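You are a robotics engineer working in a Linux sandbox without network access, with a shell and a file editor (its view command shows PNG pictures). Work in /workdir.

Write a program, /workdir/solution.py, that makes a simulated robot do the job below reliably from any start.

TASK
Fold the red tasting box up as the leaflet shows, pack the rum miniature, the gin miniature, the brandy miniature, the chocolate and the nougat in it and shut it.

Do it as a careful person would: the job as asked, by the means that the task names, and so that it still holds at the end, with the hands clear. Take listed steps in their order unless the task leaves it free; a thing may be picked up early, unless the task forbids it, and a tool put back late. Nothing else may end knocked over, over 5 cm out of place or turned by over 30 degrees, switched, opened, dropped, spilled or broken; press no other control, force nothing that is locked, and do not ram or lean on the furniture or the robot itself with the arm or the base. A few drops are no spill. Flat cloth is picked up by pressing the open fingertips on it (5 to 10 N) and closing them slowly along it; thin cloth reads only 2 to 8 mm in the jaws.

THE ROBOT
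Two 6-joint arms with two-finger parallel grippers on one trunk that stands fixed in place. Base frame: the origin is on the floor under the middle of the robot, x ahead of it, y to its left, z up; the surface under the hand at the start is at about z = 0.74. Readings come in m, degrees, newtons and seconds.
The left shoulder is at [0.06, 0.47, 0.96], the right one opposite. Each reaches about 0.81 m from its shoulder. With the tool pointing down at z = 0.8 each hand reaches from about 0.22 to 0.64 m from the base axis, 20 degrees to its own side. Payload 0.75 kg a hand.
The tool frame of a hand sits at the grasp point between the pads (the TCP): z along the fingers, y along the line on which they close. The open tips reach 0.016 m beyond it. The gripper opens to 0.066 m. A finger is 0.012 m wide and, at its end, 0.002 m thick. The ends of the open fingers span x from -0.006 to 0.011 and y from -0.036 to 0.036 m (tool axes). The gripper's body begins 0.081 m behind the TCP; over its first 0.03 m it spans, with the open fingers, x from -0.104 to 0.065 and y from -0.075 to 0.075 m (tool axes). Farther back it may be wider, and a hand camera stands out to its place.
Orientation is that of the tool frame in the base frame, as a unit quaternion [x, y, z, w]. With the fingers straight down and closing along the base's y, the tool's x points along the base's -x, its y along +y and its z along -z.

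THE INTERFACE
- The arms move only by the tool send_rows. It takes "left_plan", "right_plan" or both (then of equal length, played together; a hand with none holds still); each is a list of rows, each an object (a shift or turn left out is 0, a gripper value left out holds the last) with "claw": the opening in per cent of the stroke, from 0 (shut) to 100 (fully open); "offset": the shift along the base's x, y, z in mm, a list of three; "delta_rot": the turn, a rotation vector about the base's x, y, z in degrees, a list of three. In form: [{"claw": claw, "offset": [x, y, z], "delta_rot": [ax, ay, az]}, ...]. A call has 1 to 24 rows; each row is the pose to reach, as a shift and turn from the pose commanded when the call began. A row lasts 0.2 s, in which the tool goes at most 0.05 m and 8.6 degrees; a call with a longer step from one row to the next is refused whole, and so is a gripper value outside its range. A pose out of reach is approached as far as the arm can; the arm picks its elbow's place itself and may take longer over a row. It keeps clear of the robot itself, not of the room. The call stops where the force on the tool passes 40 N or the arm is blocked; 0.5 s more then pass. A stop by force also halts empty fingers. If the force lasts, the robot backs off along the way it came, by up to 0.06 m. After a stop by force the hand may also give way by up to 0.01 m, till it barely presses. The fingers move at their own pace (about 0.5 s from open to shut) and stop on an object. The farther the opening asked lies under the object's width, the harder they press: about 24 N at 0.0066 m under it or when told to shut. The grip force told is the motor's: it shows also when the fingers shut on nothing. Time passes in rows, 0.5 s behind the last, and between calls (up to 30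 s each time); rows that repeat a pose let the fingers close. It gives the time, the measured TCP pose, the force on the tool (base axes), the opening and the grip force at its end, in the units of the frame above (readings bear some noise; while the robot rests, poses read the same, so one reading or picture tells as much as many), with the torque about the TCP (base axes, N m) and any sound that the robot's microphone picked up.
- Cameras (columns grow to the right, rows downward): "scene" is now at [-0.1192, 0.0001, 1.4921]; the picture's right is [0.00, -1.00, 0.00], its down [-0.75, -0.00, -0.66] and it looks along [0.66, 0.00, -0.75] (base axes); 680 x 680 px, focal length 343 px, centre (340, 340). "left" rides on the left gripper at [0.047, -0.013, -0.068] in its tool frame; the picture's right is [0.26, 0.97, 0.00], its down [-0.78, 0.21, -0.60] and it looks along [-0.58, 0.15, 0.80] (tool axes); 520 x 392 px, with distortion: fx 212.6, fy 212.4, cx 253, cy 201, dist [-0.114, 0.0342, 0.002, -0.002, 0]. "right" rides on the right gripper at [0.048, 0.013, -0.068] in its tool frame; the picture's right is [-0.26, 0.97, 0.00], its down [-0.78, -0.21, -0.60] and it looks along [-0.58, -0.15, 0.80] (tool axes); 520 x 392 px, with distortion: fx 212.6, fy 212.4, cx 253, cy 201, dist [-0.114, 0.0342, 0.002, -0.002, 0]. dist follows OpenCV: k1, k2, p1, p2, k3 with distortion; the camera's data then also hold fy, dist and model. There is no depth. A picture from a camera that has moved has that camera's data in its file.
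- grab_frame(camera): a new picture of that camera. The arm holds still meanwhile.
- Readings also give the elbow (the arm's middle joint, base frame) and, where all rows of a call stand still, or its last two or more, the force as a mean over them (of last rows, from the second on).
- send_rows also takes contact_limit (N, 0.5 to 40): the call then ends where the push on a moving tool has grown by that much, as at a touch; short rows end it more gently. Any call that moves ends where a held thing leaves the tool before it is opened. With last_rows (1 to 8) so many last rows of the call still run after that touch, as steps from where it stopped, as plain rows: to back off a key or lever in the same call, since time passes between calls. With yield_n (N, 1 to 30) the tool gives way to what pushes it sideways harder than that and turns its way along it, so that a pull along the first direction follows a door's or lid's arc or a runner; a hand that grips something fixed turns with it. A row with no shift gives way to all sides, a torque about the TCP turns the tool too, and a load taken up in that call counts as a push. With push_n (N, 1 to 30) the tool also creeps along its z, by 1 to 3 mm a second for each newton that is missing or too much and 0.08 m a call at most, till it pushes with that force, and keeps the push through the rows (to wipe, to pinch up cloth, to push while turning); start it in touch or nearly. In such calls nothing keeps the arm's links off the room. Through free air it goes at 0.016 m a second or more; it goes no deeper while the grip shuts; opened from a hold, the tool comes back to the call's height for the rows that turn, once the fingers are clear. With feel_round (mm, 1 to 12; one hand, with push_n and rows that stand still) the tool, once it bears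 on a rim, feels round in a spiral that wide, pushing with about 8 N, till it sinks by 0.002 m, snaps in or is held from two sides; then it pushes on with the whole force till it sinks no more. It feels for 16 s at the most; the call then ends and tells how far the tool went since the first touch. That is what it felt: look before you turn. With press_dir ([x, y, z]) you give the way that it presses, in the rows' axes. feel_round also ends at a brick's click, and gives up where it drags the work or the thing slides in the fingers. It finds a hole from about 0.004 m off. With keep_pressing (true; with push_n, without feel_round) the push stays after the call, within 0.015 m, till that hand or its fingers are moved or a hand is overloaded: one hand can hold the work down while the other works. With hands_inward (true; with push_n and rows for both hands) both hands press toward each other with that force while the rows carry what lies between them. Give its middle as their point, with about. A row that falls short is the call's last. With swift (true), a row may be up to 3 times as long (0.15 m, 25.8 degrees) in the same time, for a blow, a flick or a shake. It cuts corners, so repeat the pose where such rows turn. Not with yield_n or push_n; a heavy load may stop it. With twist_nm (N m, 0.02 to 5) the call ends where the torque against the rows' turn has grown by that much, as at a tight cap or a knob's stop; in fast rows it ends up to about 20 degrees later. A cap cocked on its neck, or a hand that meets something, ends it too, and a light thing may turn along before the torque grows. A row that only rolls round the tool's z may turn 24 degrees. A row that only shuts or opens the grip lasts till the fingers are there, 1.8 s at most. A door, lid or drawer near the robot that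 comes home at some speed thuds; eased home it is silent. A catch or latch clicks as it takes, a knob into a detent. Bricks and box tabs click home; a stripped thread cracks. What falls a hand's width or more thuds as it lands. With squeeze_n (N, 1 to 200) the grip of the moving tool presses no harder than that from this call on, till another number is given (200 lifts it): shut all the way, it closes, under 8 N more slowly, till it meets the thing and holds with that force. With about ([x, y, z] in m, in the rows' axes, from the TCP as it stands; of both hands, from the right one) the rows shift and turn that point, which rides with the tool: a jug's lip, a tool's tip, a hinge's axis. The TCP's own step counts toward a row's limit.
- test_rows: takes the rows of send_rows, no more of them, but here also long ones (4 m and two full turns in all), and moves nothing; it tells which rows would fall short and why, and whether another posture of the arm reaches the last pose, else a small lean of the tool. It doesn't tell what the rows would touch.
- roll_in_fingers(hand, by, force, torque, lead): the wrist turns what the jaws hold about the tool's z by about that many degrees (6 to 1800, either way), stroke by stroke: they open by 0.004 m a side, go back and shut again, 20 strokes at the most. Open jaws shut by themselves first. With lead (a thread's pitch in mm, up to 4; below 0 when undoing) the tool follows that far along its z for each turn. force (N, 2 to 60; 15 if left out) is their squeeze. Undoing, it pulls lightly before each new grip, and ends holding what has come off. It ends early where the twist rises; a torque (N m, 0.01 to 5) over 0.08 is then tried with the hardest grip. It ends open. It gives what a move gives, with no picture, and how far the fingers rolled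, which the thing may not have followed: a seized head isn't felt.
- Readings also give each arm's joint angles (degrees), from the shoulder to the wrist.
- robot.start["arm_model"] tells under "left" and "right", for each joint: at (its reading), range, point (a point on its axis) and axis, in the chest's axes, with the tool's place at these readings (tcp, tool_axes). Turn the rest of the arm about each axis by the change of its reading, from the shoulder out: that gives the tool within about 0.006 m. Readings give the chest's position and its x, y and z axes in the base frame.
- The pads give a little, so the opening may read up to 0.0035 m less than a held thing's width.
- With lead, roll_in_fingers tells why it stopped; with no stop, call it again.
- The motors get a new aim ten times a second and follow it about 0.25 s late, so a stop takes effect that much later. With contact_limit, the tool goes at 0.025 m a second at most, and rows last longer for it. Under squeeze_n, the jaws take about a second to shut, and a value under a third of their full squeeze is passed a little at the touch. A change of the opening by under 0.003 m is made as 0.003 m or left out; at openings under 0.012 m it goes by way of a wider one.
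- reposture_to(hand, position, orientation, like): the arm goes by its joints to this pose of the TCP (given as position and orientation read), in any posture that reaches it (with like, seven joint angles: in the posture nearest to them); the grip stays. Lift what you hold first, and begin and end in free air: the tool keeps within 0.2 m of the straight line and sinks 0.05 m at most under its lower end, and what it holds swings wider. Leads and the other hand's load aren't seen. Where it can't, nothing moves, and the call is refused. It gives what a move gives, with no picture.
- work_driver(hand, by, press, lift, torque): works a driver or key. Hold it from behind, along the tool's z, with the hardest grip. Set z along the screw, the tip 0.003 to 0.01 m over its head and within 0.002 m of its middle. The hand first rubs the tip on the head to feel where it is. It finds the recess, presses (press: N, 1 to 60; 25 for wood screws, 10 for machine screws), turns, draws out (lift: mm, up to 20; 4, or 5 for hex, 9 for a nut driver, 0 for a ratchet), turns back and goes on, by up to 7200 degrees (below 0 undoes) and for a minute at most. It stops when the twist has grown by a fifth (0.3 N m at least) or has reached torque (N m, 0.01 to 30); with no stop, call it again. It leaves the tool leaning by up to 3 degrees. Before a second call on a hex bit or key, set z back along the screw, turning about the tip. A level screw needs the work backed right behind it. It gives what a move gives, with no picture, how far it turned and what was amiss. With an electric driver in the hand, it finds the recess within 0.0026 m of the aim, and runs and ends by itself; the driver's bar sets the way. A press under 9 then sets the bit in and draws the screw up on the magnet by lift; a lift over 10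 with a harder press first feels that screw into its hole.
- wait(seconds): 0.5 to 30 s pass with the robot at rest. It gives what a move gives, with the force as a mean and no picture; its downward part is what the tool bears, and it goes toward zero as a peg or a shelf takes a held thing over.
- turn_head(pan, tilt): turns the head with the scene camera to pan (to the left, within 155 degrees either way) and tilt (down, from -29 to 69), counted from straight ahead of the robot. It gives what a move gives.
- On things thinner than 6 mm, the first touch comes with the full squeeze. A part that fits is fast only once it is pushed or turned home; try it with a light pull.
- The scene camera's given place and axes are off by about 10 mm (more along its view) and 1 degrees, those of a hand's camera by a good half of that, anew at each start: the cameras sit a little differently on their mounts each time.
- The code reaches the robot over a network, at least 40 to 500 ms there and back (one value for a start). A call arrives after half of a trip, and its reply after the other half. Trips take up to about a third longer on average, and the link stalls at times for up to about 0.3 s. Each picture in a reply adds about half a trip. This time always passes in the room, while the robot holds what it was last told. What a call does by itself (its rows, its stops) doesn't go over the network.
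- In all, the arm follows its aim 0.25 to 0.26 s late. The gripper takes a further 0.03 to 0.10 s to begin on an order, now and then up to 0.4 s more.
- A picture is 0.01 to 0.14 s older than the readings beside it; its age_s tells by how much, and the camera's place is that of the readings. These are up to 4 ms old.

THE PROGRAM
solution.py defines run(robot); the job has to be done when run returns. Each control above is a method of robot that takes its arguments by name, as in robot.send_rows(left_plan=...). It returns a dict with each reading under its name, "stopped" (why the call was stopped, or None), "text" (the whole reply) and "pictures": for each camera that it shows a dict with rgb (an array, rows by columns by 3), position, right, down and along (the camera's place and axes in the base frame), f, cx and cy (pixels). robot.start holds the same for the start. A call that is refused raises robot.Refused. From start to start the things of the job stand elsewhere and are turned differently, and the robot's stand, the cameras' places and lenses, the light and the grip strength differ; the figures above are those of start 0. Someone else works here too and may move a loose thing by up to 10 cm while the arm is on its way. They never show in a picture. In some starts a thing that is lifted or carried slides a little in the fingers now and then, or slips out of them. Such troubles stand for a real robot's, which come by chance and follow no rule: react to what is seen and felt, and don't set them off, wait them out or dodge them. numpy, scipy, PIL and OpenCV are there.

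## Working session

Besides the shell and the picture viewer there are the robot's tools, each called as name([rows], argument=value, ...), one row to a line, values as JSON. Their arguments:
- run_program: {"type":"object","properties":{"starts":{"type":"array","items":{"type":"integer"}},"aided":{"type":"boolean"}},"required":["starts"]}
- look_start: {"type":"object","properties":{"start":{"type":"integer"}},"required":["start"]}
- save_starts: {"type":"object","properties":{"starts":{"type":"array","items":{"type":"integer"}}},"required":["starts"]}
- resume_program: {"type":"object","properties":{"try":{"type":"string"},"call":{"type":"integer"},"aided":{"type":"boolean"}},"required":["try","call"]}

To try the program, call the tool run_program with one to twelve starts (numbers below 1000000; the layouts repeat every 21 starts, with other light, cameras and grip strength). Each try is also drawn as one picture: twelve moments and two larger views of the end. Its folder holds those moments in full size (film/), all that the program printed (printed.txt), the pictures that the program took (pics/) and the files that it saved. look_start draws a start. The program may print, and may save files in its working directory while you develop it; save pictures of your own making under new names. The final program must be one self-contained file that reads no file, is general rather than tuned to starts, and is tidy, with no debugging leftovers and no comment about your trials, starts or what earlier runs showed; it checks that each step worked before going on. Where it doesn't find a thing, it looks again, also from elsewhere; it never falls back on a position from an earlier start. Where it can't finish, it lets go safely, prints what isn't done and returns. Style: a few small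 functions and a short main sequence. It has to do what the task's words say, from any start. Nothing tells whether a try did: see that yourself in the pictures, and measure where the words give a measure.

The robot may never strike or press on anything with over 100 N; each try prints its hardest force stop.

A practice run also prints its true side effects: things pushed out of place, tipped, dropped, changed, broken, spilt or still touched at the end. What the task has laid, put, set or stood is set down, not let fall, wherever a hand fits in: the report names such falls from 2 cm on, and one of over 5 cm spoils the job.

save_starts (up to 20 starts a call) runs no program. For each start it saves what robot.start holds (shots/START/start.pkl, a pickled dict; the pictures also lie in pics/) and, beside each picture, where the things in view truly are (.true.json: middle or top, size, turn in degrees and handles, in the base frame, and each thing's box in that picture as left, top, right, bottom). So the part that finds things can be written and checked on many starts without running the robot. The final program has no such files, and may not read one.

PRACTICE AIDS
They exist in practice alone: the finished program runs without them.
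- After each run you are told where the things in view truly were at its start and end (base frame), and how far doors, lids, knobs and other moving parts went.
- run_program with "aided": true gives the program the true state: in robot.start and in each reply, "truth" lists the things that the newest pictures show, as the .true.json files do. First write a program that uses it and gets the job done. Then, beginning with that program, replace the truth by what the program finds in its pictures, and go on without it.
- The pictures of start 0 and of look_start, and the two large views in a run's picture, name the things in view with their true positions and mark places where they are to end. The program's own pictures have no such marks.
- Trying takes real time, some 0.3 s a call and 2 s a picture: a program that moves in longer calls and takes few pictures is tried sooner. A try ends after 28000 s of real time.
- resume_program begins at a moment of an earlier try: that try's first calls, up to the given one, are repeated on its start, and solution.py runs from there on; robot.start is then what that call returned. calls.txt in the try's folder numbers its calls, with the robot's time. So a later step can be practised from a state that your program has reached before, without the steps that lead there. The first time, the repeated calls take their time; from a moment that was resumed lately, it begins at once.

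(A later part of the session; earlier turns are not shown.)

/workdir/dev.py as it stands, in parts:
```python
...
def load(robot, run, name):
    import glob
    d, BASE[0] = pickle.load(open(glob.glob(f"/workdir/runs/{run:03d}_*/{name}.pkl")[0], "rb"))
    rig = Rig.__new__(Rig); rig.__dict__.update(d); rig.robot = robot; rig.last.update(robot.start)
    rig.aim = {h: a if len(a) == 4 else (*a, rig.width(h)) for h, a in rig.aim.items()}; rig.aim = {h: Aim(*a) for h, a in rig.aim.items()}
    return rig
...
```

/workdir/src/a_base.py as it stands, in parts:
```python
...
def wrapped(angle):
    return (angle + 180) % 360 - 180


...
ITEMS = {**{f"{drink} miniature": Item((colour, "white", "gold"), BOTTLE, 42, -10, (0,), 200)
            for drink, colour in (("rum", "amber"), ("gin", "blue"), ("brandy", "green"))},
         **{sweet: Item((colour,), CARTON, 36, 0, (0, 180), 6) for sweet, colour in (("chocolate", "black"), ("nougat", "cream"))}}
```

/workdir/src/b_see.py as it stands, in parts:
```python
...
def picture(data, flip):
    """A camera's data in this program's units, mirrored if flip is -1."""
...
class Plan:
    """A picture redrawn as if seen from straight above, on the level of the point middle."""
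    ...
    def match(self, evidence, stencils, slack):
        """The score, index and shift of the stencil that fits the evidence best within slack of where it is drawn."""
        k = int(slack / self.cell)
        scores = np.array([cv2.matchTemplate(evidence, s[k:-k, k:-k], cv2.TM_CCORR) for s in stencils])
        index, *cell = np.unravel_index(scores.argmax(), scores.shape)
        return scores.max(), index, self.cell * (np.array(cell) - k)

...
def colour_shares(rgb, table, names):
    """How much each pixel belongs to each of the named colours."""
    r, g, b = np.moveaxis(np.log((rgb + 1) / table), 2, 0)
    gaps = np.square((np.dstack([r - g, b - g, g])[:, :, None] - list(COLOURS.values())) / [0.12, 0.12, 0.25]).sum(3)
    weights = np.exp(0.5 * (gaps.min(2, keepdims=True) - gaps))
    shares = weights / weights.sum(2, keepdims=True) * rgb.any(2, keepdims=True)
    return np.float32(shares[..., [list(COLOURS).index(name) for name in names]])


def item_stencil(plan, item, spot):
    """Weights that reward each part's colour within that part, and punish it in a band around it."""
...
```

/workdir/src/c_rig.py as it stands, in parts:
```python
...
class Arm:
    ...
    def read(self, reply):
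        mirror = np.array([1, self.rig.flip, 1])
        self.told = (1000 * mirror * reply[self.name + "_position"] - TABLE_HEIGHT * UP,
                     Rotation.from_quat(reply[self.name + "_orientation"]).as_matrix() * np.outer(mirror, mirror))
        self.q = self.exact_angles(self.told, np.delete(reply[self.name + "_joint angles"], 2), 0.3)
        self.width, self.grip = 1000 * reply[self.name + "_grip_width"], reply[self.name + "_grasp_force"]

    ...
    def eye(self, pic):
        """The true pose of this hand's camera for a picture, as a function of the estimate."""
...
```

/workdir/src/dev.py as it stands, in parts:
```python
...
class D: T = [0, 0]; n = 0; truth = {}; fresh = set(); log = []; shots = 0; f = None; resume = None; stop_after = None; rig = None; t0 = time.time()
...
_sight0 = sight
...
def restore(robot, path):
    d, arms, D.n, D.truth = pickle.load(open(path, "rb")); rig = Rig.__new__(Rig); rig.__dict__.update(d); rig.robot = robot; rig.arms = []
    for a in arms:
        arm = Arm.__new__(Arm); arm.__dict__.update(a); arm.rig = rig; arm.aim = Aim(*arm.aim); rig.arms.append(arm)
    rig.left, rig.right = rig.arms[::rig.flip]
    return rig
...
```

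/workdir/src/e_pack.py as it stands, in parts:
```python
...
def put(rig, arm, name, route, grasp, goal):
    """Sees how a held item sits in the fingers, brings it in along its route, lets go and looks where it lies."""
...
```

```bash
cd /workdir && ls runs/080_start0 | head -30; ls runs/080_start0/film; ls runs/080_start0/pics | tail -12; for s in 9 13 1 2; do echo == $s; ./t5 080_start$s 600 900 | grep -E "tuck_flap|shut" | tail -9; done; grep -E "SIGHT" runs/080_start0/trace.txt | tail -22
```

```text
0003_s.jpg
0005_s.jpg
0006_R.jpg
0008_R.jpg
0010_R.jpg
0013_R.jpg
0015_R.jpg
0018_R.jpg
0021_s.jpg
0022_L.jpg
0024_L.jpg
0026_L.jpg
0029_L.jpg
0031_L.jpg
0034_L.jpg
0112_s.jpg
0115_s.jpg
0120_s.jpg
0123_s.jpg
0127_s.jpg
0130_s.jpg
0134_s.jpg
0137_s.jpg
0141_s.jpg
0144_s.jpg
0148_s.jpg
0151_s.jpg
0155_s.jpg
0160_R.jpg
0160_s.jpg
00_0s.png
01_245s.png
02_488s.png
03_758s.png
04_974s.png
05_1161s.png
06_1306s.png
07_1382s.png
08_1458s.png
09_1659s.png
10_1799s.png
11_1867s.png
849_right.json
849_right.png
851_scene.json
851_scene.png
864_scene.json
864_scene.png
873_scene.json
873_scene.png
881_scene.json
881_scene.png
895_scene.json
895_scene.png
== 9
796 tuck_flap L[27 103 36] e[-3 0 0] F[-2 4 2] w49.3 g0 | fr89 ri88 in91 ba90 li58 fl82 fw87 | 379 0 3 
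799 tuck_flap L[29 84 35] e[-1 1 -1] F[-4 2 1] w49.3 g0 | fr89 ri88 in91 ba90 li58 fl82 fw87 | 379 0 3 
800 tuck_flap R[29 -51 99] e[-1 -1 -1] F[5 6 0] w34.9 g0 | fr89 ri88 in91 ba90 li65 fl82 fw87 | 379 0 3 
801 tuck_flap L[29 83 35] e[-1 0 -1] F[-3 7 2] w49.3 g0 R[30 -45 94] e[-1 1 1] F[4 0 0] w25.2 g1 | fr89 ri88 in91 ba90 li67 fl112 fw87 | 379 0 3 
802 tuck_flap R[29 -53 65] e[-1 1 -1] F[1 -1 2] w26.7 g2 | fr89 ri88 in91 ba90 li80 fl104 fs89 fw88 | 379 0 3 
803 tuck_flap L[30 82 35] e[0 -1 -1] F[-1 2 1] w49.3 g0 R[28 -68 67] e[-2 -2 -4] F[-5 -5 2] w45.4 g1 | fr89 ri88 in91 ba90 li83 fl95 fw88 | 378 -1 3 
804 tuck_flap R[28 -70 46] e[-2 -2 -4] F[0 1 14] w45.1 g0 | fr89 ri88 in91 ba90 li92 fl88 fs89 fw88 | 378 -1 3 
805 wait<tuck_flap R[28 -70 46] e[-2 -2 -4] F[0 0 14] w45.1 g0 | fr89 ri88 in91 ba90 li92 fl88 fs90 fw88 | 378 -1 3 
806 tuck_flap L[33 202 139] e[3 0 3] F[5 -3 -2] w49.3 g0 | fr89 ri88 in91 li92 fl88 nw88 fs90 fw88 | 378 -1 3 
== 13
712 tuck_flap L[32 104 35] e[2 1 -1] F[-4 3 1] w49.7 g0 | fr89 ri87 in92 ba90 li57 fl81 fw87 | 389 22 3 
715 tuck_flap L[31 84 35] e[1 1 -1] F[-4 3 1] w49.7 g0 | fr89 ri87 in92 ba90 li57 fl81 fw87 | 389 22 3 
716 tuck_flap R[30 -50 100] e[0 0 0] F[7 7 0] w34.5 g0 | fr89 ri87 in92 ba90 li63 fl81 fw87 | 389 22 3 
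717 tuck_flap L[28 80 36] e[-2 -3 0] F[-3 5 2] w49.7 g0 R[31 -46 93] e[1 0 -1] F[6 3 0] w26.0 g1 | fr89 ri87 in92 ba90 li67 fl111 fw87 | 389 22 3 
718 tuck_flap R[30 -54 66] e[0 1 0] F[2 0 4] w26.0 g2 | fr89 ri87 in92 ba90 li78 fl107 fs89 fw87 | 389 22 3 
719 tuck_flap L[29 80 36] e[-1 -3 0] F[-1 1 0] w49.7 g0 R[28 -67 68] e[-2 -1 -4] F[-6 -6 1] w45.1 g0 | fr89 ri87 in92 ba90 li82 fl96 fw88 | 389 22 3 
720 tuck_flap R[28 -69 45] e[-2 -1 -6] F[3 3 14] w44.6 g0 | fr89 ri87 in92 ba90 li92 fl88 fs89 fw88 | 389 22 3 
721 wait<tuck_flap R[28 -69 45] e[-2 0 -6] F[1 1 14] w44.6 g0 | fr89 ri87 in92 ba90 li93 fl87 fs90 fw88 | 389 22 3 
722 tuck_flap L[32 202 138] e[2 -1 2] F[4 -2 -2] w49.7 g0 | fr89 ri87 in92 li93 fl87 nw88 fs90 fw88 | 389 22 3 
== 1
788 tuck_flap L[30 103 39] e[0 0 3] F[-3 2 1] w49.4 g0 | fr90 ri80 in99 ba90 li57 fl82 fw88 | 390 7 4 
791 tuck_flap L[30 83 36] e[0 0 0] F[-3 4 1] w49.4 g0 | fr90 ri80 in99 ba90 li57 fl82 fw88 | 390 7 4 
792 tuck_flap R[30 -49 100] e[0 1 -1] F[5 6 0] w35.1 g0 | fr90 ri80 in99 ba90 li64 fl82 fw88 | 390 7 4 
793 tuck_flap L[29 82 35] e[-1 -1 -1] F[-3 5 2] w49.4 g0 R[31 -47 95] e[1 -1 1] F[3 1 -1] w24.7 g2 | fr90 ri80 in99 ba90 li66 fl105 fw88 | 390 7 4 
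794 tuck_flap R[28 -53 64] e[-2 1 -2] F[1 0 1] w27.8 g1 | fr90 ri80 in99 ba90 li79 fl101 fs89 fw88 | 390 7 4 
795 tuck_flap L[30 83 34] e[0 0 -2] F[-3 3 1] w49.4 g0 R[29 -66 68] e[-1 0 -4] F[-5 -4 2] w45.0 g0 | fr90 ri80 in99 ba90 li82 fl96 fw88 | 390 7 4 
796 tuck_flap R[28 -69 45] e[-2 -1 -6] F[0 1 12] w45.0 g0 | fr90 ri80 in99 ba90 li92 fl88 fs89 fw88 | 390 7 4 
797 wait<tuck_flap R[28 -69 45] e[-2 -1 -6] F[0 0 11] w45.0 g1 | fr90 ri80 in99 ba90 li92 fl88 fs90 fw88 | 390 7 4 
798 tuck_flap L[31 202 137] e[1 -1 1] F[3 -2 -1] w49.4 g0 | fr90 ri80 in99 li92 fl88 nw88 fs90 fw88 | 390 7 4 
== 2
806 tuck_flap L[26 99 36] e[-4 -4 0] F[-3 3 1] w49.9 g0 | fr90 ri81 in98 ba90 li59 fl81 fw87 | 402 -10 13 
813 tuck_flap L[30 84 34] e[0 1 -2] F[-3 6 1] w49.9 g0 | fr90 ri81 in98 ba90 li59 fl81 fw87 | 402 -11 13 
814 tuck_flap R[29 -50 100] e[-1 0 -1] F[7 5 -2] w34.0 g1 | fr90 ri81 in98 ba90 li65 fl81 fw87 | 402 -11 13 
815 tuck_flap L[30 83 35] e[0 0 -1] F[-3 5 2] w49.9 g0 R[30 -45 93] e[0 1 0] F[4 1 -1] w26.0 g1 | fr90 ri81 in98 ba90 li66 fl104 fw87 | 403 -11 13 
816 tuck_flap R[29 -53 65] e[-1 2 -1] F[2 -1 3] w26.0 g2 | fr90 ri81 in98 ba90 li80 fl100 fs89 fw87 | 402 -12 13 
817 tuck_flap L[31 82 34] e[1 -1 -2] F[-1 3 1] w49.9 g0 R[28 -66 68] e[-2 1 -4] F[-6 -4 2] w44.9 g0 | fr90 ri81 in98 ba90 li82 fl96 fw88 | 402 -12 12 
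818 tuck_flap R[27 -68 45] e[-3 0 -5] F[3 2 13] w44.6 g0 | fr90 ri81 in98 ba90 li92 fl88 fs89 fw88 | 402 -12 12 
819 wait<tuck_flap R[27 -68 45] e[-3 0 -5] F[3 4 13] w44.6 g0 | fr90 ri81 in98 ba90 li92 fl88 fs90 fw88 | 402 -12 12 
820 tuck_flap L[28 202 140] e[-2 -1 4] F[3 -3 -1] w49.9 g0 | fr90 ri81 in98 ba90 li92 fl88 nw88 fs90 fw88 | 402 -12 12 
110 SIGHT brandy miniature [403.5 426.8  90.3   0. ] moved [0. 1. 0.] err [ 5.5 -9.2 -0.7] score 0.77 tilt 0
630 SIGHT rum miniature [537.5 420.   20.    0. ] moved [-1.  0.  0.] err [  8.5 -13.   -1. ] score 0.73 tilt 0
639 SIGHT rum miniature [441.9  14.7  90.8  59. ] moved [0. 1. 1.] err [  3.9 -11.3  -0.2] score 0.56 tilt 1
655 SIGHT rum miniature [444.9   4.5  89.    3. ] moved [ 2.  0. -1.] err [  4.9 -11.5  -2. ] score 0.55 tilt 0
658 SIGHT gin miniature [325.5 427.   91.    0. ] moved [0. 1. 1.] err [ 7.5 -8.   0. ] score 0.76 tilt 0
668 SIGHT gin miniature [334.3  10.1  89.4  59.9] moved [ 0.  0. -1.] err [ 3.3 -9.9 -1.6] score 0.61 tilt 1
683 SIGHT gin miniature [335.    2.7  89.4   3. ] moved [ 1. -1.  0.] err [  3.  -10.3  -0.6] score 0.71 tilt 0
686 SIGHT brandy miniature [406. 426.  90.   0.] moved [ 1.  0. -5.] err [  8. -10.  -1.] score 0.58 tilt 0
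695 SIGHT brandy miniature [388.5   3.2  91.5  65.3] moved [ 0. -3.  2.] err [  2.5 -11.8   0.5] score 0.58 tilt 0
716 SIGHT brandy miniature [389.9  -1.1  90.5   3. ] moved [1. 1. 0.] err [  2.9 -11.1  -1.5] score 0.50 tilt 0
719 SIGHT chocolate [ 324. -424.   90.    0.] moved [ 0.  2. -5.] err [-3. -8. -1.] score 0.75 tilt 0
730 SIGHT chocolate [389.4  -0.1  92.4  57.5] moved [1. 0. 2.] err [  4.4 -10.1   1.4] score 0.64 tilt 1
739 SIGHT chocolate [391.2   1.2  91.7  23. ] moved [0. 0. 1.] err [ 3.2 -9.8  0.7] score 0.72 tilt 0
742 SIGHT chocolate [391.2   0.2 271.7  23. ] moved [ 0. -1.  0.] err [  3.2 -10.8 180.7] score 0.60 tilt 0
756 SIGHT chocolate [429.9  57.8  -0.3  63.1] moved [-7.  0. -1.] err [ -6.1 -11.2 178.7] score 0.50 tilt 0
768 SIGHT chocolate [446.7  66.2  -0.2   3. ] moved [ 9.  0. -1.] err [  2.7 -12.8 178.8] score 0.68 tilt 0
772 SIGHT nougat [ 465.  -423.5   90.     0. ] moved [-3.  4.  0.] err [ -4.  -10.5 179. ] score 0.54 tilt 0
781 SIGHT nougat [387.7  -3.9  90.8  57.2] moved [-1.  0.  0.] err [  1.7 -10.9 179.8] score 0.60 tilt 0
791 SIGHT nougat [390.4   1.   90.2  23. ] moved [ 0.  0. -1.] err [  3.4 -10.  178.2] score 0.69 tilt 0
794 SIGHT nougat [390.4   0.  271.2  23. ] moved [ 0. -1.  1.] err [  3.4 -11.  359.2] score 0.60 tilt 0
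803 SIGHT nougat [ 346.1   60.1 -178.2   59.9] moved [4. 2. 1.] err [10.1 -7.9 -0.2] score 0.47 tilt 1
816 SIGHT nougat [ 335.1   67.4 -180.4    3. ] moved [-6.  0. -1.] err [ 3.1 -9.6 -2.4] score 0.57 tilt 0
```

```bash
cd /workdir && cat > items.py <<'E'
import pickle,sys,glob,numpy as np
np.set_printoptions(precision=1,suppress=True,linewidth=200)
run=glob.glob(f'runs/{sys.argv[1]}')[0]; L=pickle.load(open(run+'/log.pkl','rb'))
a,b=int(sys.argv[2]),int(sys.argv[3]); last=None
for n,who,r,x,arms in L:
    if a<=n<=b and 'truth' in r:
        T={t['name']:t for t in r['truth']}
        bx=[t for k,t in T.items() if k.endswith('tasting box')]
        if not bx: continue
        bx=bx[0]; c=np.array(bx['centre'])*1000; y=np.radians(bx['yaw']); R=np.array([[np.cos(y),-np.sin(y)],[np.sin(y),np.cos(y)]])
        s=''
        for k,t in T.items():
            if any(w in k for w in ('mini','choc','noug')):
                p=(np.array(t['centre'])*1000-c); s+=f" {k[:4]}[{(p[:2]@R)[0]:.0f} {(p[:2]@R)[1]:.0f} {t['centre'][2]*1000-740:.0f} y{(t['yaw']-bx['yaw']+90)%180-90:.0f}{' t%s'%t['tilt'] if t.get('tilt') else ''}]"
        if s!=last: print(n,who[:22],s)
        last=s
E
python3 items.py 080_start0 640 870 | cut -c1-190 | tail -50; python3 -c "
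import json
for t in json.load(open('shots/0/pics/000_scene.true.json')) if False else []: pass
import glob;print(glob.glob('/workdir/shots/0/*'))"
```

```text
757 go<settle<put  rum [-54 -15 13 y0] gin [54 -13 13 y2] bran[0 -14 13 y0] choc[-56 45 69 y1] noug[-67 -440 9 y-89]
758 go<settle<put  rum [-54 -15 13 y0] gin [54 -13 13 y2] bran[0 -14 13 y0] choc[-57 43 69 y1] noug[-67 -440 9 y-89]
759 go<settle<put  rum [-54 -15 13 y0] gin [54 -13 13 y2] bran[0 -14 13 y0] choc[-57 45 39 y1] noug[-67 -440 9 y-89]
760 go<settle<put  rum [-54 -15 13 y0] gin [54 -13 13 y2] bran[0 -14 13 y0] choc[-57 45 37 y1] noug[-67 -440 9 y-89]
761 go<settle<put  rum [-54 -14 13 y0] gin [54 -13 13 y2] bran[0 -14 13 y0] choc[-57 54 35 y1] noug[-67 -440 9 y-89]
762 go<settle<put  rum [-54 -14 13 y-1] gin [55 -14 13 y2] bran[0 -14 13 y0] choc[-55 54 15 y1 t1] noug[-67 -441 9 y-89]
763 go<settle<put  rum [-54 -14 13 y-1] gin [55 -14 13 y2] bran[0 -14 13 y0] choc[-57 53 16 y1] noug[-67 -441 9 y-89]
764 work<put<carry  rum [-54 -15 13 y0] gin [54 -13 13 y2] bran[0 -14 13 y0] choc[-58 52 13 y1] noug[-66 -441 9 y-89]
765 work<put<carry  rum [-54 -15 13 y0] gin [54 -13 13 y2] bran[0 -14 13 y0] choc[-58 52 12 y1] noug[-66 -441 9 y-89]
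775 work<take<carry  rum [-54 -15 13 y0] gin [54 -13 13 y2] bran[0 -14 13 y0] choc[-58 52 12 y1] noug[-65 -441 9 y-89]
776 go<take<carry  rum [-54 -15 13 y0] gin [54 -13 13 y2] bran[0 -14 13 y0] choc[-58 52 12 y1] noug[-67 -440 29 y-88]
777 go<travel<carry  rum [-54 -15 13 y0] gin [54 -13 13 y2] bran[0 -14 13 y0] choc[-58 52 12 y1] noug[-7 -68 74 y-90]
778 go<travel<carry  rum [-54 -15 13 y0] gin [54 -13 13 y2] bran[0 -14 13 y0] choc[-58 52 12 y1] noug[3 -18 67 y-89]
782 go<settle<put  rum [-54 -15 13 y0] gin [54 -13 13 y2] bran[0 -14 13 y0] choc[-58 52 12 y1] noug[-1 -13 72 y-90]
783 go<settle<put  rum [-54 -15 13 y0] gin [54 -13 13 y2] bran[0 -14 13 y0] choc[-58 52 12 y1] noug[1 -15 67 y-90]
784 go<settle<put  rum [-54 -15 13 y0] gin [54 -13 13 y2] bran[0 -14 13 y0] choc[-58 52 12 y1] noug[2 -16 68 y-90]
785 go<settle<put  rum [-54 -15 13 y0] gin [54 -13 13 y2] bran[0 -14 13 y0] choc[-58 52 12 y1] noug[0 -14 72 y-90 t1]
786 go<settle<put  rum [-54 -15 13 y0] gin [54 -13 13 y2] bran[0 -14 13 y0] choc[-58 52 12 y1] noug[0 -14 71 y-90 t1]
787 work<put<carry  rum [-54 -15 13 y0] gin [54 -13 13 y2] bran[0 -14 13 y0] choc[-58 52 12 y1] noug[0 -13 35 y-90 t1]
788 work<put<carry  rum [-54 -15 13 y0] gin [54 -13 13 y2] bran[0 -14 13 y0] choc[-58 52 12 y1] noug[1 -14 32 y-90]
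797 work<take<carry  rum [-54 -15 13 y0] gin [54 -13 13 y2] bran[0 -14 13 y0] choc[-58 52 12 y1] noug[1 -14 33 y-90]
798 go<take<carry  rum [-54 -15 13 y0] gin [54 -13 13 y2] bran[0 -14 13 y0] choc[-58 52 12 y1] noug[-0 -17 56 y-90 t1]
799 go<travel<carry  rum [-54 -15 13 y0] gin [54 -13 13 y2] bran[0 -14 13 y0] choc[-58 52 12 y1] noug[51 46 167 y0 t1]
800 go<travel<carry  rum [-54 -15 13 y0] gin [54 -13 13 y2] bran[0 -14 13 y0] choc[-58 52 12 y1] noug[50 45 74 y0 t1]
804 go<settle<put  rum [-54 -15 13 y0] gin [54 -13 13 y2] bran[0 -14 13 y0] choc[-58 52 12 y1] noug[53 46 72 y0 t1]
805 go<settle<put  rum [-54 -15 13 y0] gin [54 -13 13 y2] bran[0 -14 13 y0] choc[-58 52 12 y1] noug[55 45 73 y0 t1]
806 go<settle<put  rum [-54 -15 13 y0] gin [54 -13 13 y2] bran[0 -14 13 y0] choc[-58 52 12 y1] noug[55 45 41 y0 t1]
807 go<settle<put  rum [-54 -15 13 y0] gin [54 -13 13 y2] bran[0 -14 13 y0] choc[-58 52 12 y1] noug[56 54 39 y0 t1]
808 go<settle<put  rum [-54 -15 13 y0] gin [54 -13 13 y2] bran[0 -14 13 y1] choc[-58 52 12 y1] noug[56 55 39 y0 t1]
809 go<settle<put  rum [-54 -15 13 y-1] gin [55 -14 13 y1] bran[0 -15 13 y0] choc[-57 52 12 y0] noug[58 54 39 y-1]
810 go<settle<put  rum [-54 -15 13 y-1] gin [55 -14 13 y1] bran[0 -15 13 y0] choc[-57 52 12 y0] noug[55 52 22 y-1 t1]
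811 go<settle<put  rum [-54 -15 13 y-1] gin [55 -14 13 y1] bran[0 -15 13 y0] choc[-57 52 12 y0] noug[56 53 20 y-1 t1]
812 work<put<carry  rum [-54 -15 13 y-1] gin [55 -14 13 y1] bran[0 -15 13 y0] choc[-57 52 12 y0] noug[56 53 16 y-1 t1]
813 work<put<carry  rum [-54 -15 13 y-1] gin [55 -14 13 y1] bran[0 -15 13 y0] choc[-57 52 12 y0] noug[55 52 12 y-1]
825 go<settle<swing_lid_ov  rum [-54 -14 13 y-1] gin [55 -14 13 y1] bran[0 -15 13 y0] choc[-57 52 12 y0] noug[55 52 12 y-1]
832 go<travel<tuck_wings  rum [-54 -15 13 y-1] gin [55 -14 13 y1] bran[0 -15 13 y0] choc[-57 52 12 y0] noug[55 52 12 y-1]
835 tuck_wings<shut  rum [-54 -15 13 y0] gin [54 -13 13 y2] bran[-1 -14 13 y1] choc[-58 52 12 y1] noug[54 54 12 y0]
836 tuck_wings<shut  rum [-54 -15 13 y0] gin [54 -13 13 y2] bran[0 -14 13 y0] choc[-58 52 12 y1] noug[54 54 12 y0]
837 tuck_wings<shut  rum [-54 -14 13 y-1] gin [55 -13 13 y2] bran[0 -14 13 y0] choc[-57 53 12 y0] noug[55 53 12 y-1]
838 tuck_wings<shut  rum [-53 -15 13 y0] gin [55 -13 13 y2] bran[-0 -14 13 y0] choc[-58 52 12 y1] noug[54 54 12 y0]
839 tuck_wings<shut  rum [-54 -14 13 y0] gin [55 -13 13 y2] bran[-0 -14 13 y0] choc[-58 53 12 y1] noug[54 54 12 y-1]
841 go<travel<tuck_flap  rum [-53 -14 13 y0] gin [55 -13 13 y2] bran[-0 -14 13 y0] choc[-58 53 12 y0] noug[54 54 12 y-1]
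843 work<tuck_flap<shut  rum [-54 -14 13 y0] gin [55 -13 13 y2] bran[-0 -14 13 y0] choc[-58 52 12 y1] noug[54 54 12 y-1]
851 work<tuck_flap<shut  rum [-54 -15 13 y0] gin [55 -13 13 y2] bran[-0 -14 13 y0] choc[-58 52 12 y1] noug[54 54 12 y-1]
852 tuck_flap<shut  rum [-54 -15 13 y0] gin [55 -13 13 y2] bran[-0 -14 13 y0] choc[-58 52 12 y1] noug[54 54 12 y0]
853 work<tuck_flap<shut  rum [-53 -15 13 y0] gin [55 -13 13 y2] bran[-0 -15 13 y0] choc[-58 52 12 y1] noug[54 53 12 y0]
854 tuck_flap<shut  rum [-54 -14 13 y-1] gin [54 -13 13 y1] bran[-1 -14 13 y0] choc[-57 53 12 y0] noug[55 53 12 y-1]
855 work<tuck_flap<shut  rum [-54 -14 13 y-1] gin [54 -13 13 y1] bran[-1 -14 13 y0] choc[-57 54 12 y-1 t1] noug[55 53 12 y-1]
856 wait<tuck_flap<shut  rum [-55 -14 13 y-1] gin [54 -13 13 y1] bran[-1 -14 13 y0] choc[-57 54 12 y-1] noug[55 53 12 y0]
858 work<let_go<tuck_flap  rum [-55 -13 13 y-1] gin [54 -13 13 y1] bran[-1 -14 13 y0] choc[-57 54 12 y-1] noug[54 54 12 y0]
['/workdir/shots/0/start.pkl', '/workdir/shots/0/pics']
```

```bash
cd /workdir && grep -E "SIGHT (choc|noug)" runs/080_start*/trace.txt | awk -F: '{print $1, $2}' | sed 's/runs.080_//; s/.trace.txt//' | grep -E " (5[0-9]|6[0-9])\.[0-9]\] moved|  3\. \] moved" | cut -c1-150; ls runs/080_start0/pics | grep png | tail -24
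```

```text
start0 730 SIGHT chocolate [389.4  -0.1  92.4  57.5] moved [1. 0. 2.] err [  4.4 -10.1   1.4] score 0.64 tilt 1
start0 756 SIGHT chocolate [429.9  57.8  -0.3  63.1] moved [-7.  0. -1.] err [ -6.1 -11.2 178.7] score 0.50 tilt 0
start0 768 SIGHT chocolate [446.7  66.2  -0.2   3. ] moved [ 9.  0. -1.] err [  2.7 -12.8 178.8] score 0.68 tilt 0
start0 781 SIGHT nougat [387.7  -3.9  90.8  57.2] moved [-1.  0.  0.] err [  1.7 -10.9 179.8] score 0.60 tilt 0
start0 803 SIGHT nougat [ 346.1   60.1 -178.2   59.9] moved [4. 2. 1.] err [10.1 -7.9 -0.2] score 0.47 tilt 1
start0 816 SIGHT nougat [ 335.1   67.4 -180.4    3. ] moved [-6.  0. -1.] err [ 3.1 -9.6 -2.4] score 0.57 tilt 0
start1 707 SIGHT chocolate [438.4  60.    0.   60.3] moved [-1.  0. -1.] err [ -0.6  -4.  178. ] score 0.52 tilt 0
start1 724 SIGHT chocolate [441.5  69.5 -11.8   3. ] moved [  3.   6. -13.] err [  2.5   2.5 167.2] score 0.45 tilt 0
start1 739 SIGHT nougat [ 347.9   50.3 -177.2   59.1] moved [6. 0. 1.] err [ 5.9 -3.7 -0.2] score 0.43 tilt 3
start1 750 SIGHT nougat [ 334.9   59.3 -176.4    3. ] moved [-7. -1.  0.] err [-2.1 -3.7 -0.4] score 0.60 tilt 0
start13 638 SIGHT chocolate [439.9  58.6   0.3  58.5] moved [-2.  0. -1.] err [  3.9 -13.4  -2.7] score 0.53 tilt 0
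start13 652 SIGHT chocolate [441.9  64.6   1.5   3. ] moved [1. 0. 0.] err [  4.9 -13.4  -0.5] score 0.44 tilt 0
start13 665 SIGHT nougat [ 344.8   53.7 -179.6   61.6] moved [ 0.  1. -1.] err [   4.8  -12.3 -180.6] score 0.50 tilt 0
start13 680 SIGHT nougat [ 342.    66.6 -176.4    3. ] moved [-1. -1.  1.] err [   4.   -13.4 -179.4] score 0.61 tilt 0
start2 724 SIGHT chocolate [438.3  62.3   1.4  60.5] moved [0. 1. 2.] err [ 0.3 -8.7  1.4] score 0.57 tilt 0
start2 735 SIGHT chocolate [440.1  66.4   0.4   3. ] moved [-1.  0.  0.] err [-0.9 -9.6 -0.6] score 0.46 tilt 0
start2 753 SIGHT nougat [ 344.4   56.5 -180.8   57.4] moved [ 0.  0. -1.] err [-0.6 -8.5 -0.8] score 0.53 tilt 0
start2 768 SIGHT nougat [ 345.3   65.4 -180.2    3. ] moved [ 0.  0. -1.] err [-1.7 -8.6 -1.2] score 0.62 tilt 0
start9 701 SIGHT chocolate [430.   52.2  -1.5  61.7] moved [ 0.  0. -3.] err [ 1.   7.2 -3.5] score 0.49 tilt 0
start9 717 SIGHT chocolate [429.9  62.8  -0.2   3. ] moved [ 0.  1. -2.] err [ 0.9  8.8 -2.2] score 0.45 tilt 0
start9 750 SIGHT nougat [ 339.2   49.7 -179.4   59.7] moved [ 4.  0. -1.] err [ 4.2  7.7 -0.4] score 0.48 tilt 1
start9 765 SIGHT nougat [ 330.5   60.3 -177.5    3. ] moved [-4.  0.  0.] err [0.5 7.3 0.5] score 0.57 tilt 0
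761_scene.png
762_left.png
763_left.png
772_left.png
775_right.png
787_scene.png
788_right.png
789_right.png
801_right.png
805_left.png
812_scene.png
813_left.png
814_left.png
824_left.png
827_right.png
834_scene.png
835_right.png
836_right.png
849_right.png
851_scene.png
864_scene.png
873_scene.png
881_scene.png
895_scene.png
```

```bash
cd /workdir && python3 - <<'E'
import cv2,numpy as np
ims=[cv2.imread(f'runs/080_start0/pics/{n}_right.png')[::-1,::-1] for n in (789,801,836,849)]
im=np.vstack([np.hstack(ims[:2]),np.hstack(ims[2:])]); cv2.imwrite('v/a.png',cv2.resize(im,None,fx=1.3,fy=1.3))
E
```

```text
(no output)
```

View /workdir/v/a.png

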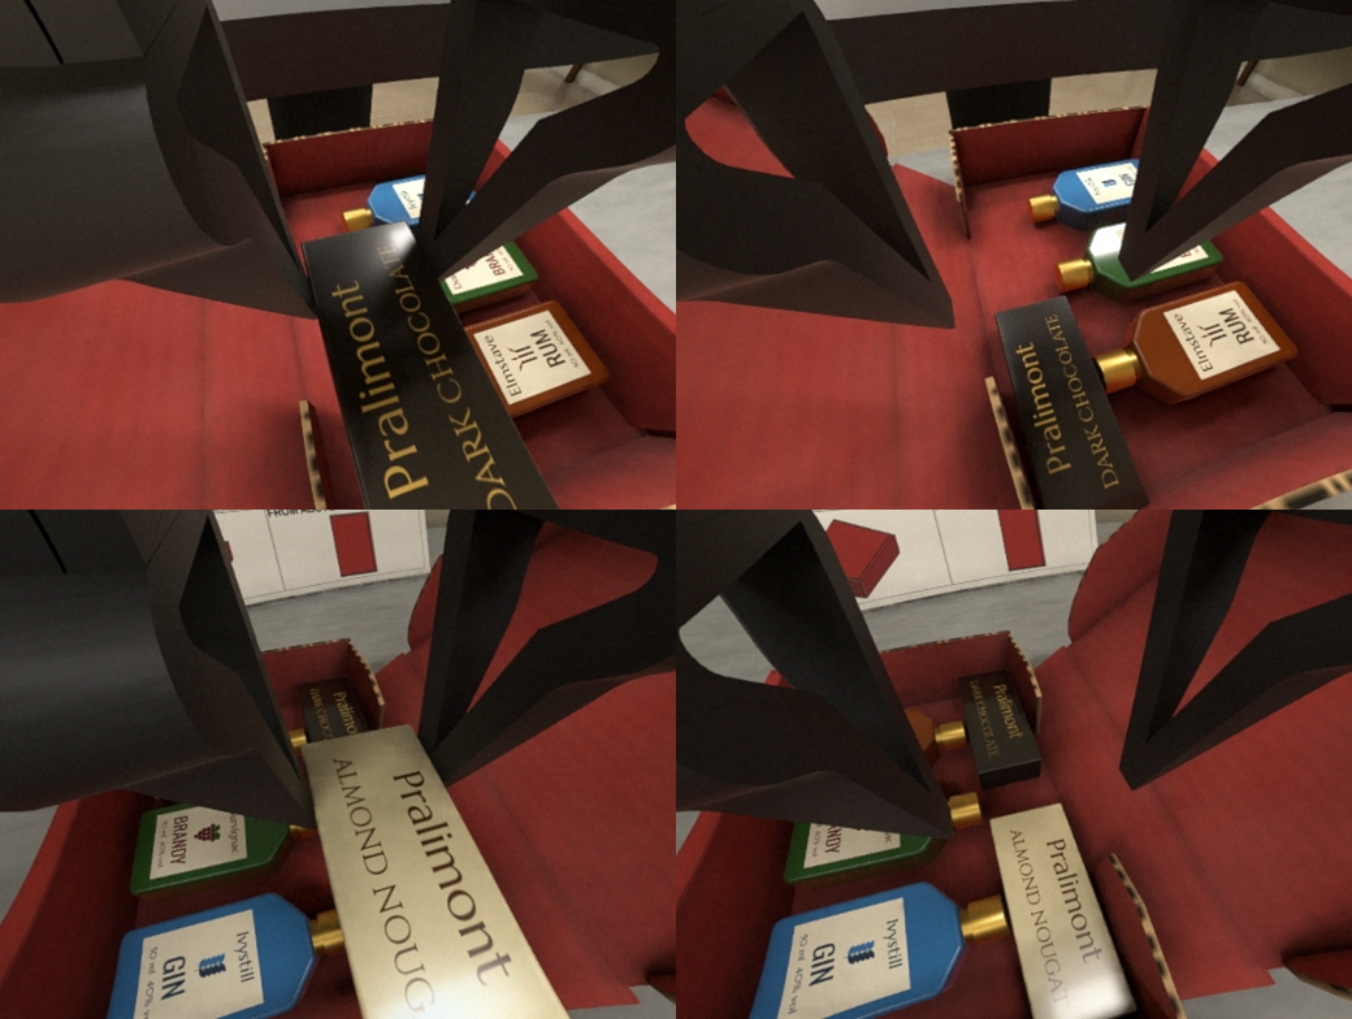

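```bash
cd /workdir
cat runs/080_start0/pics/789_right.json; sed -n 780,792p runs/080_start0/calls.txt | cut -c1-120; grep -c . runs/080_start0/calls.txt; grep -nE "^(75[4-7]) " runs/080_start0/trace.txt | cut -c1-150
```

```text
{"position": [0.4517, -0.0789, 0.8945], "right": [-0.2887, -0.9572, 0.0233], "down": [-0.7837, 0.2502, 0.5685], "along": [-0.5499, 0.1458, -0.8224], "f": 212.6, "cx": 253.0, "cy": 201.0, "fy": 212.4, "dist": [-0.114, 0.0342, 0.002, -0.002, 0], "model": "radial", "age_s": 0.025}780 1705.8 s grab_frame
781 1706.6 s grab_frame
782 1707.7 s send_rows
783 1708.7 s send_rows
784 1709.7 s send_rows
785 1710.7 s send_rows
786 1711.6 s send_rows
787 1714.4 s send_rows
788 1716.0 s send_rows
789 1718.0 s send_rows
790 1719.3 s send_rows
791 1719.6 s grab_frame
792 1725.0 s send_rows
862
762:755 FIT s 368/387 box [389.2  12.4   1. ] err [  2.2 -11.6  -1. ] fr88 ri92/90 in92/89 ba40/40 fl82 ns90 nfe89 nbe88/88 nw83 fs88/89 ffe89/90 fbe8
763:755 FIT L 13/29 box [389.2  12.4   1. ] err [  2.2 -11.6  -1. ] fr88 ri92/90 in92/89 ba40/40 fl82 ns90 nfe89 nbe88/88 nw83 fs88/89 ffe89/90 fbe89/
764:756 SIGHT chocolate [429.9  57.8  -0.3  63.1] moved [-7.  0. -1.] err [ -6.1 -11.2 178.7] score 0.50 tilt 0
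765:757 go<settle<put  L[30 45 65] e[-1 0 -1] F[-5 6 -1] w35.5 g6 | ri90 in89 ba40 nbe88 fs89 ffe90 fbe89 fw83 | 387 24 2 
```

```bash
cd /workdir && cat > resight.py <<'E'
# offline re-run of the sights of runs:  python3 resight.py 080 [filter]
import sys,glob,re,json,pickle,cv2,numpy as np
src=''.join(open(f'src/{n}.py').read() for n in ('a_base','b_see','c_rig','d_fold','e_pack','dev'))
import __main__; exec(src,__main__.__dict__)
D.f=open('/dev/null','w')
def cases(run):
    calls=[l.split() for l in open(run+'/calls.txt')]
    grabs=[int(c[0]) for c in calls if c[-1]=='grab_frame']
    pics=[p for p in sorted(glob.glob(run+'/pics/*.png'),key=lambda p:int(p.split('/')[-1].split('_')[0])) if not p.split('/')[-1].startswith('000_')]
    assert len(pics)==len(grabs),(len(pics),len(grabs))
    pic_of=dict(zip(grabs,pics)); L=pickle.load(open(run+'/log.pkl','rb'))
    rig=restore(None,sorted(glob.glob(run+'/ck[1-9].pkl'))[0])
    for l in open(run+'/trace.txt'):
        m=re.match(r'(\d+) SIGHT ([a-z ]+) \[(.*?)\] moved \[(.*?)\] err \[(.*?)\]',l)
        if not m: continue
        n=int(m[1]); s,mv,er=(np.array(m[k].split(),float) for k in (3,4,5))
        prev=[e for e in L if e[0]<n][-1]; nxt=[e for e in L if e[0]>n]
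        p=pic_of[n]; data=json.load(open(p[:-4]+'.json')); data={k:np.array(v) if isinstance(v,list) else v for k,v in data.items()}
        data['rgb']=cv2.imread(p)[:,:,::-1]
        arm=[a for a in rig.arms if a.name in p][0]; arm.read(prev[2])
        rig.x=(nxt[0] if nxt and 'put' in nxt[0][1] and s[3]>25 else prev)[3]
        pic=picture(data,rig.flip); pic=pic._replace(pose=arm.eye(pic)(rig.x))
        yield n,m[2],s,mv,er,pic,arm,rig
if __name__=='__main__':
  for run in sorted(glob.glob(f'runs/{sys.argv[1]}*')):
    for n,name,s,mv,er,pic,arm,rig in cases(run):
        if len(sys.argv)>2 and not eval(sys.argv[2]): continue
        rig.look=lambda a:(pic,None)
        try: new=_sight0(rig,arm,name,s-np.r_[mv,0],20)
        except Failed: new=np.full(4,np.nan)
        print(run[5:],n,name[:4],f'z{s[3]:.0f}','old moved',mv,'err',er[:2],'| new err',(new[:3]-s[:3]+er)[:2],f'yaw {wrapped(2*(new[2]-s[2]+er[2]))/2:.0f} score {D.score:.2f}')
E
python3 - <<'E'
import re
s=open('/workdir/src/b_see.py').read()
s=s.replace('''    """How much each pixel belongs to each of the named colours."""''','''    """How much each pixel belongs to each of the named colours; undecided where the picture ends."""''')
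s=s.replace("shares = weights / weights.sum(2, keepdims=True) * rgb.any(2, keepdims=True)","shares = np.where(rgb.any(2, keepdims=True), weights / weights.sum(2, keepdims=True), 0.4)")
open('/workdir/src/b_see.py','w').write(s)
E
python3 resight.py 080 "s[3]>25 or s[3]==3" 2>&1 | grep -E "choc|noug|Error|line" | cut -c1-150
```

```text
080_start0 730 choc z58 old moved [1. 0. 2.] err [  4.4 -10.1] | new err [  4.4 -10.1] yaw 1 score 0.64
080_start0 756 choc z63 old moved [-7.  0. -1.] err [ -6.1 -11.2] | new err [ 4.9 -9.2] yaw -1 score 0.51
080_start0 768 choc z3 old moved [ 9.  0. -1.] err [  2.7 -12.8] | new err [  1.7 -12.8] yaw -1 score 0.61
080_start0 781 noug z57 old moved [-1.  0.  0.] err [  1.7 -10.9] | new err [  1.7 -10.9] yaw -0 score 0.60
080_start0 803 noug z60 old moved [4. 2. 1.] err [10.1 -7.9] | new err [23.1 -7.9] yaw -0 score 0.42
080_start0 816 noug z3 old moved [-6.  0. -1.] err [ 3.1 -9.6] | new err [14.1 -9.6] yaw -2 score 0.54
080_start1 707 choc z60 old moved [-1.  0. -1.] err [-0.6 -4. ] | new err [ 1.4 -4. ] yaw -2 score 0.53
080_start1 724 choc z3 old moved [  3.   6. -13.] err [2.5 2.5] | new err [24.5 -1.5] yaw -16 score 0.42
080_start1 739 noug z59 old moved [6. 0. 1.] err [ 5.9 -3.7] | new err [-2.1 -3.7] yaw -0 score 0.37
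080_start1 750 noug z3 old moved [-7. -1.  0.] err [-2.1 -3.7] | new err [-1.1 -3.7] yaw -0 score 0.54
080_start13 638 choc z58 old moved [-2.  0. -1.] err [  3.9 -13.4] | new err [ 18.9 -11.4] yaw -1 score 0.55
080_start13 652 choc z3 old moved [1. 0. 0.] err [  4.9 -13.4] | new err [  4.9 -13.4] yaw -0 score 0.42
080_start13 665 noug z62 old moved [ 0.  1. -1.] err [  4.8 -12.3] | new err [  4.8 -12.3] yaw 0 score 0.44
080_start13 680 noug z3 old moved [-1. -1.  1.] err [  4.  -13.4] | new err [  6.  -12.4] yaw -0 score 0.57
080_start2 724 choc z60 old moved [0. 1. 2.] err [ 0.3 -8.7] | new err [ 5.3 -9.7] yaw -2 score 0.56
080_start2 735 choc z3 old moved [-1.  0.  0.] err [-0.9 -9.6] | new err [-0.9 -9.6] yaw -2 score 0.43
080_start2 753 noug z57 old moved [ 0.  0. -1.] err [-0.6 -8.5] | new err [-0.6 -7.5] yaw 0 score 0.46
080_start2 768 noug z3 old moved [ 0.  0. -1.] err [-1.7 -8.6] | new err [-0.7 -8.6] yaw -0 score 0.60
080_start9 701 choc z62 old moved [ 0.  0. -3.] err [1.  7.2] | new err [9.  8.2] yaw -2 score 0.52
080_start9 717 choc z3 old moved [ 0.  1. -2.] err [0.9 8.8] | new err [21.9  8.8] yaw 1 score 0.41
080_start9 750 noug z60 old moved [ 4.  0. -1.] err [4.2 7.7] | new err [-2.8  7.7] yaw 2 score 0.43
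080_start9 765 noug z3 old moved [-4.  0.  0.] err [0.5 7.3] | new err [1.5 7.3] yaw 0 score 0.51
```

```bash
cd /workdir && cat > x2.py <<'E'
exec(open('resight.py').read().replace("if __name__=='__main__':","if 0:"))
ims=[]
for run in sorted(glob.glob('runs/080*')):
    for n,name,s,mv,er,pic,arm,rig in cases(run):
        if name in('chocolate','nougat') and (s[3]>25 or s[3]==3) and run[-2:] in('t0','t1','t9'):
            it=ITEMS[name]; plan=Plan(pic,np.array([*s[:2],s[3]+15]),70,1); ev=colour_shares(plan.rgb,arm.table,it.colours)[...,0]
            st=item_stencil(plan,it,s)[...,0]
            a=np.uint8(plan.rgb[...,::-1]).copy(); b=np.uint8(np.dstack([ev*255]*3)).copy()
            cs,_=cv2.findContours(np.uint8(st>0),0,1); cv2.drawContours(b,cs,-1,(0,0,255),1)
            im=np.hstack([a[:,30:111],b[:,30:111]]); im=cv2.resize(im,None,fx=1.7,fy=1.7); cv2.putText(im,f'{run[-2:]} {n}',(2,12),0,0.5,(0,255,255)); ims.append(im)
while len(ims)%5: ims.append(0*ims[0])
cv2.imwrite('v/a.png',np.vstack([np.hstack(ims[k:k+5]) for k in range(0,len(ims),5)]))
E
python3 x2.py
```

```text
(no output)
```

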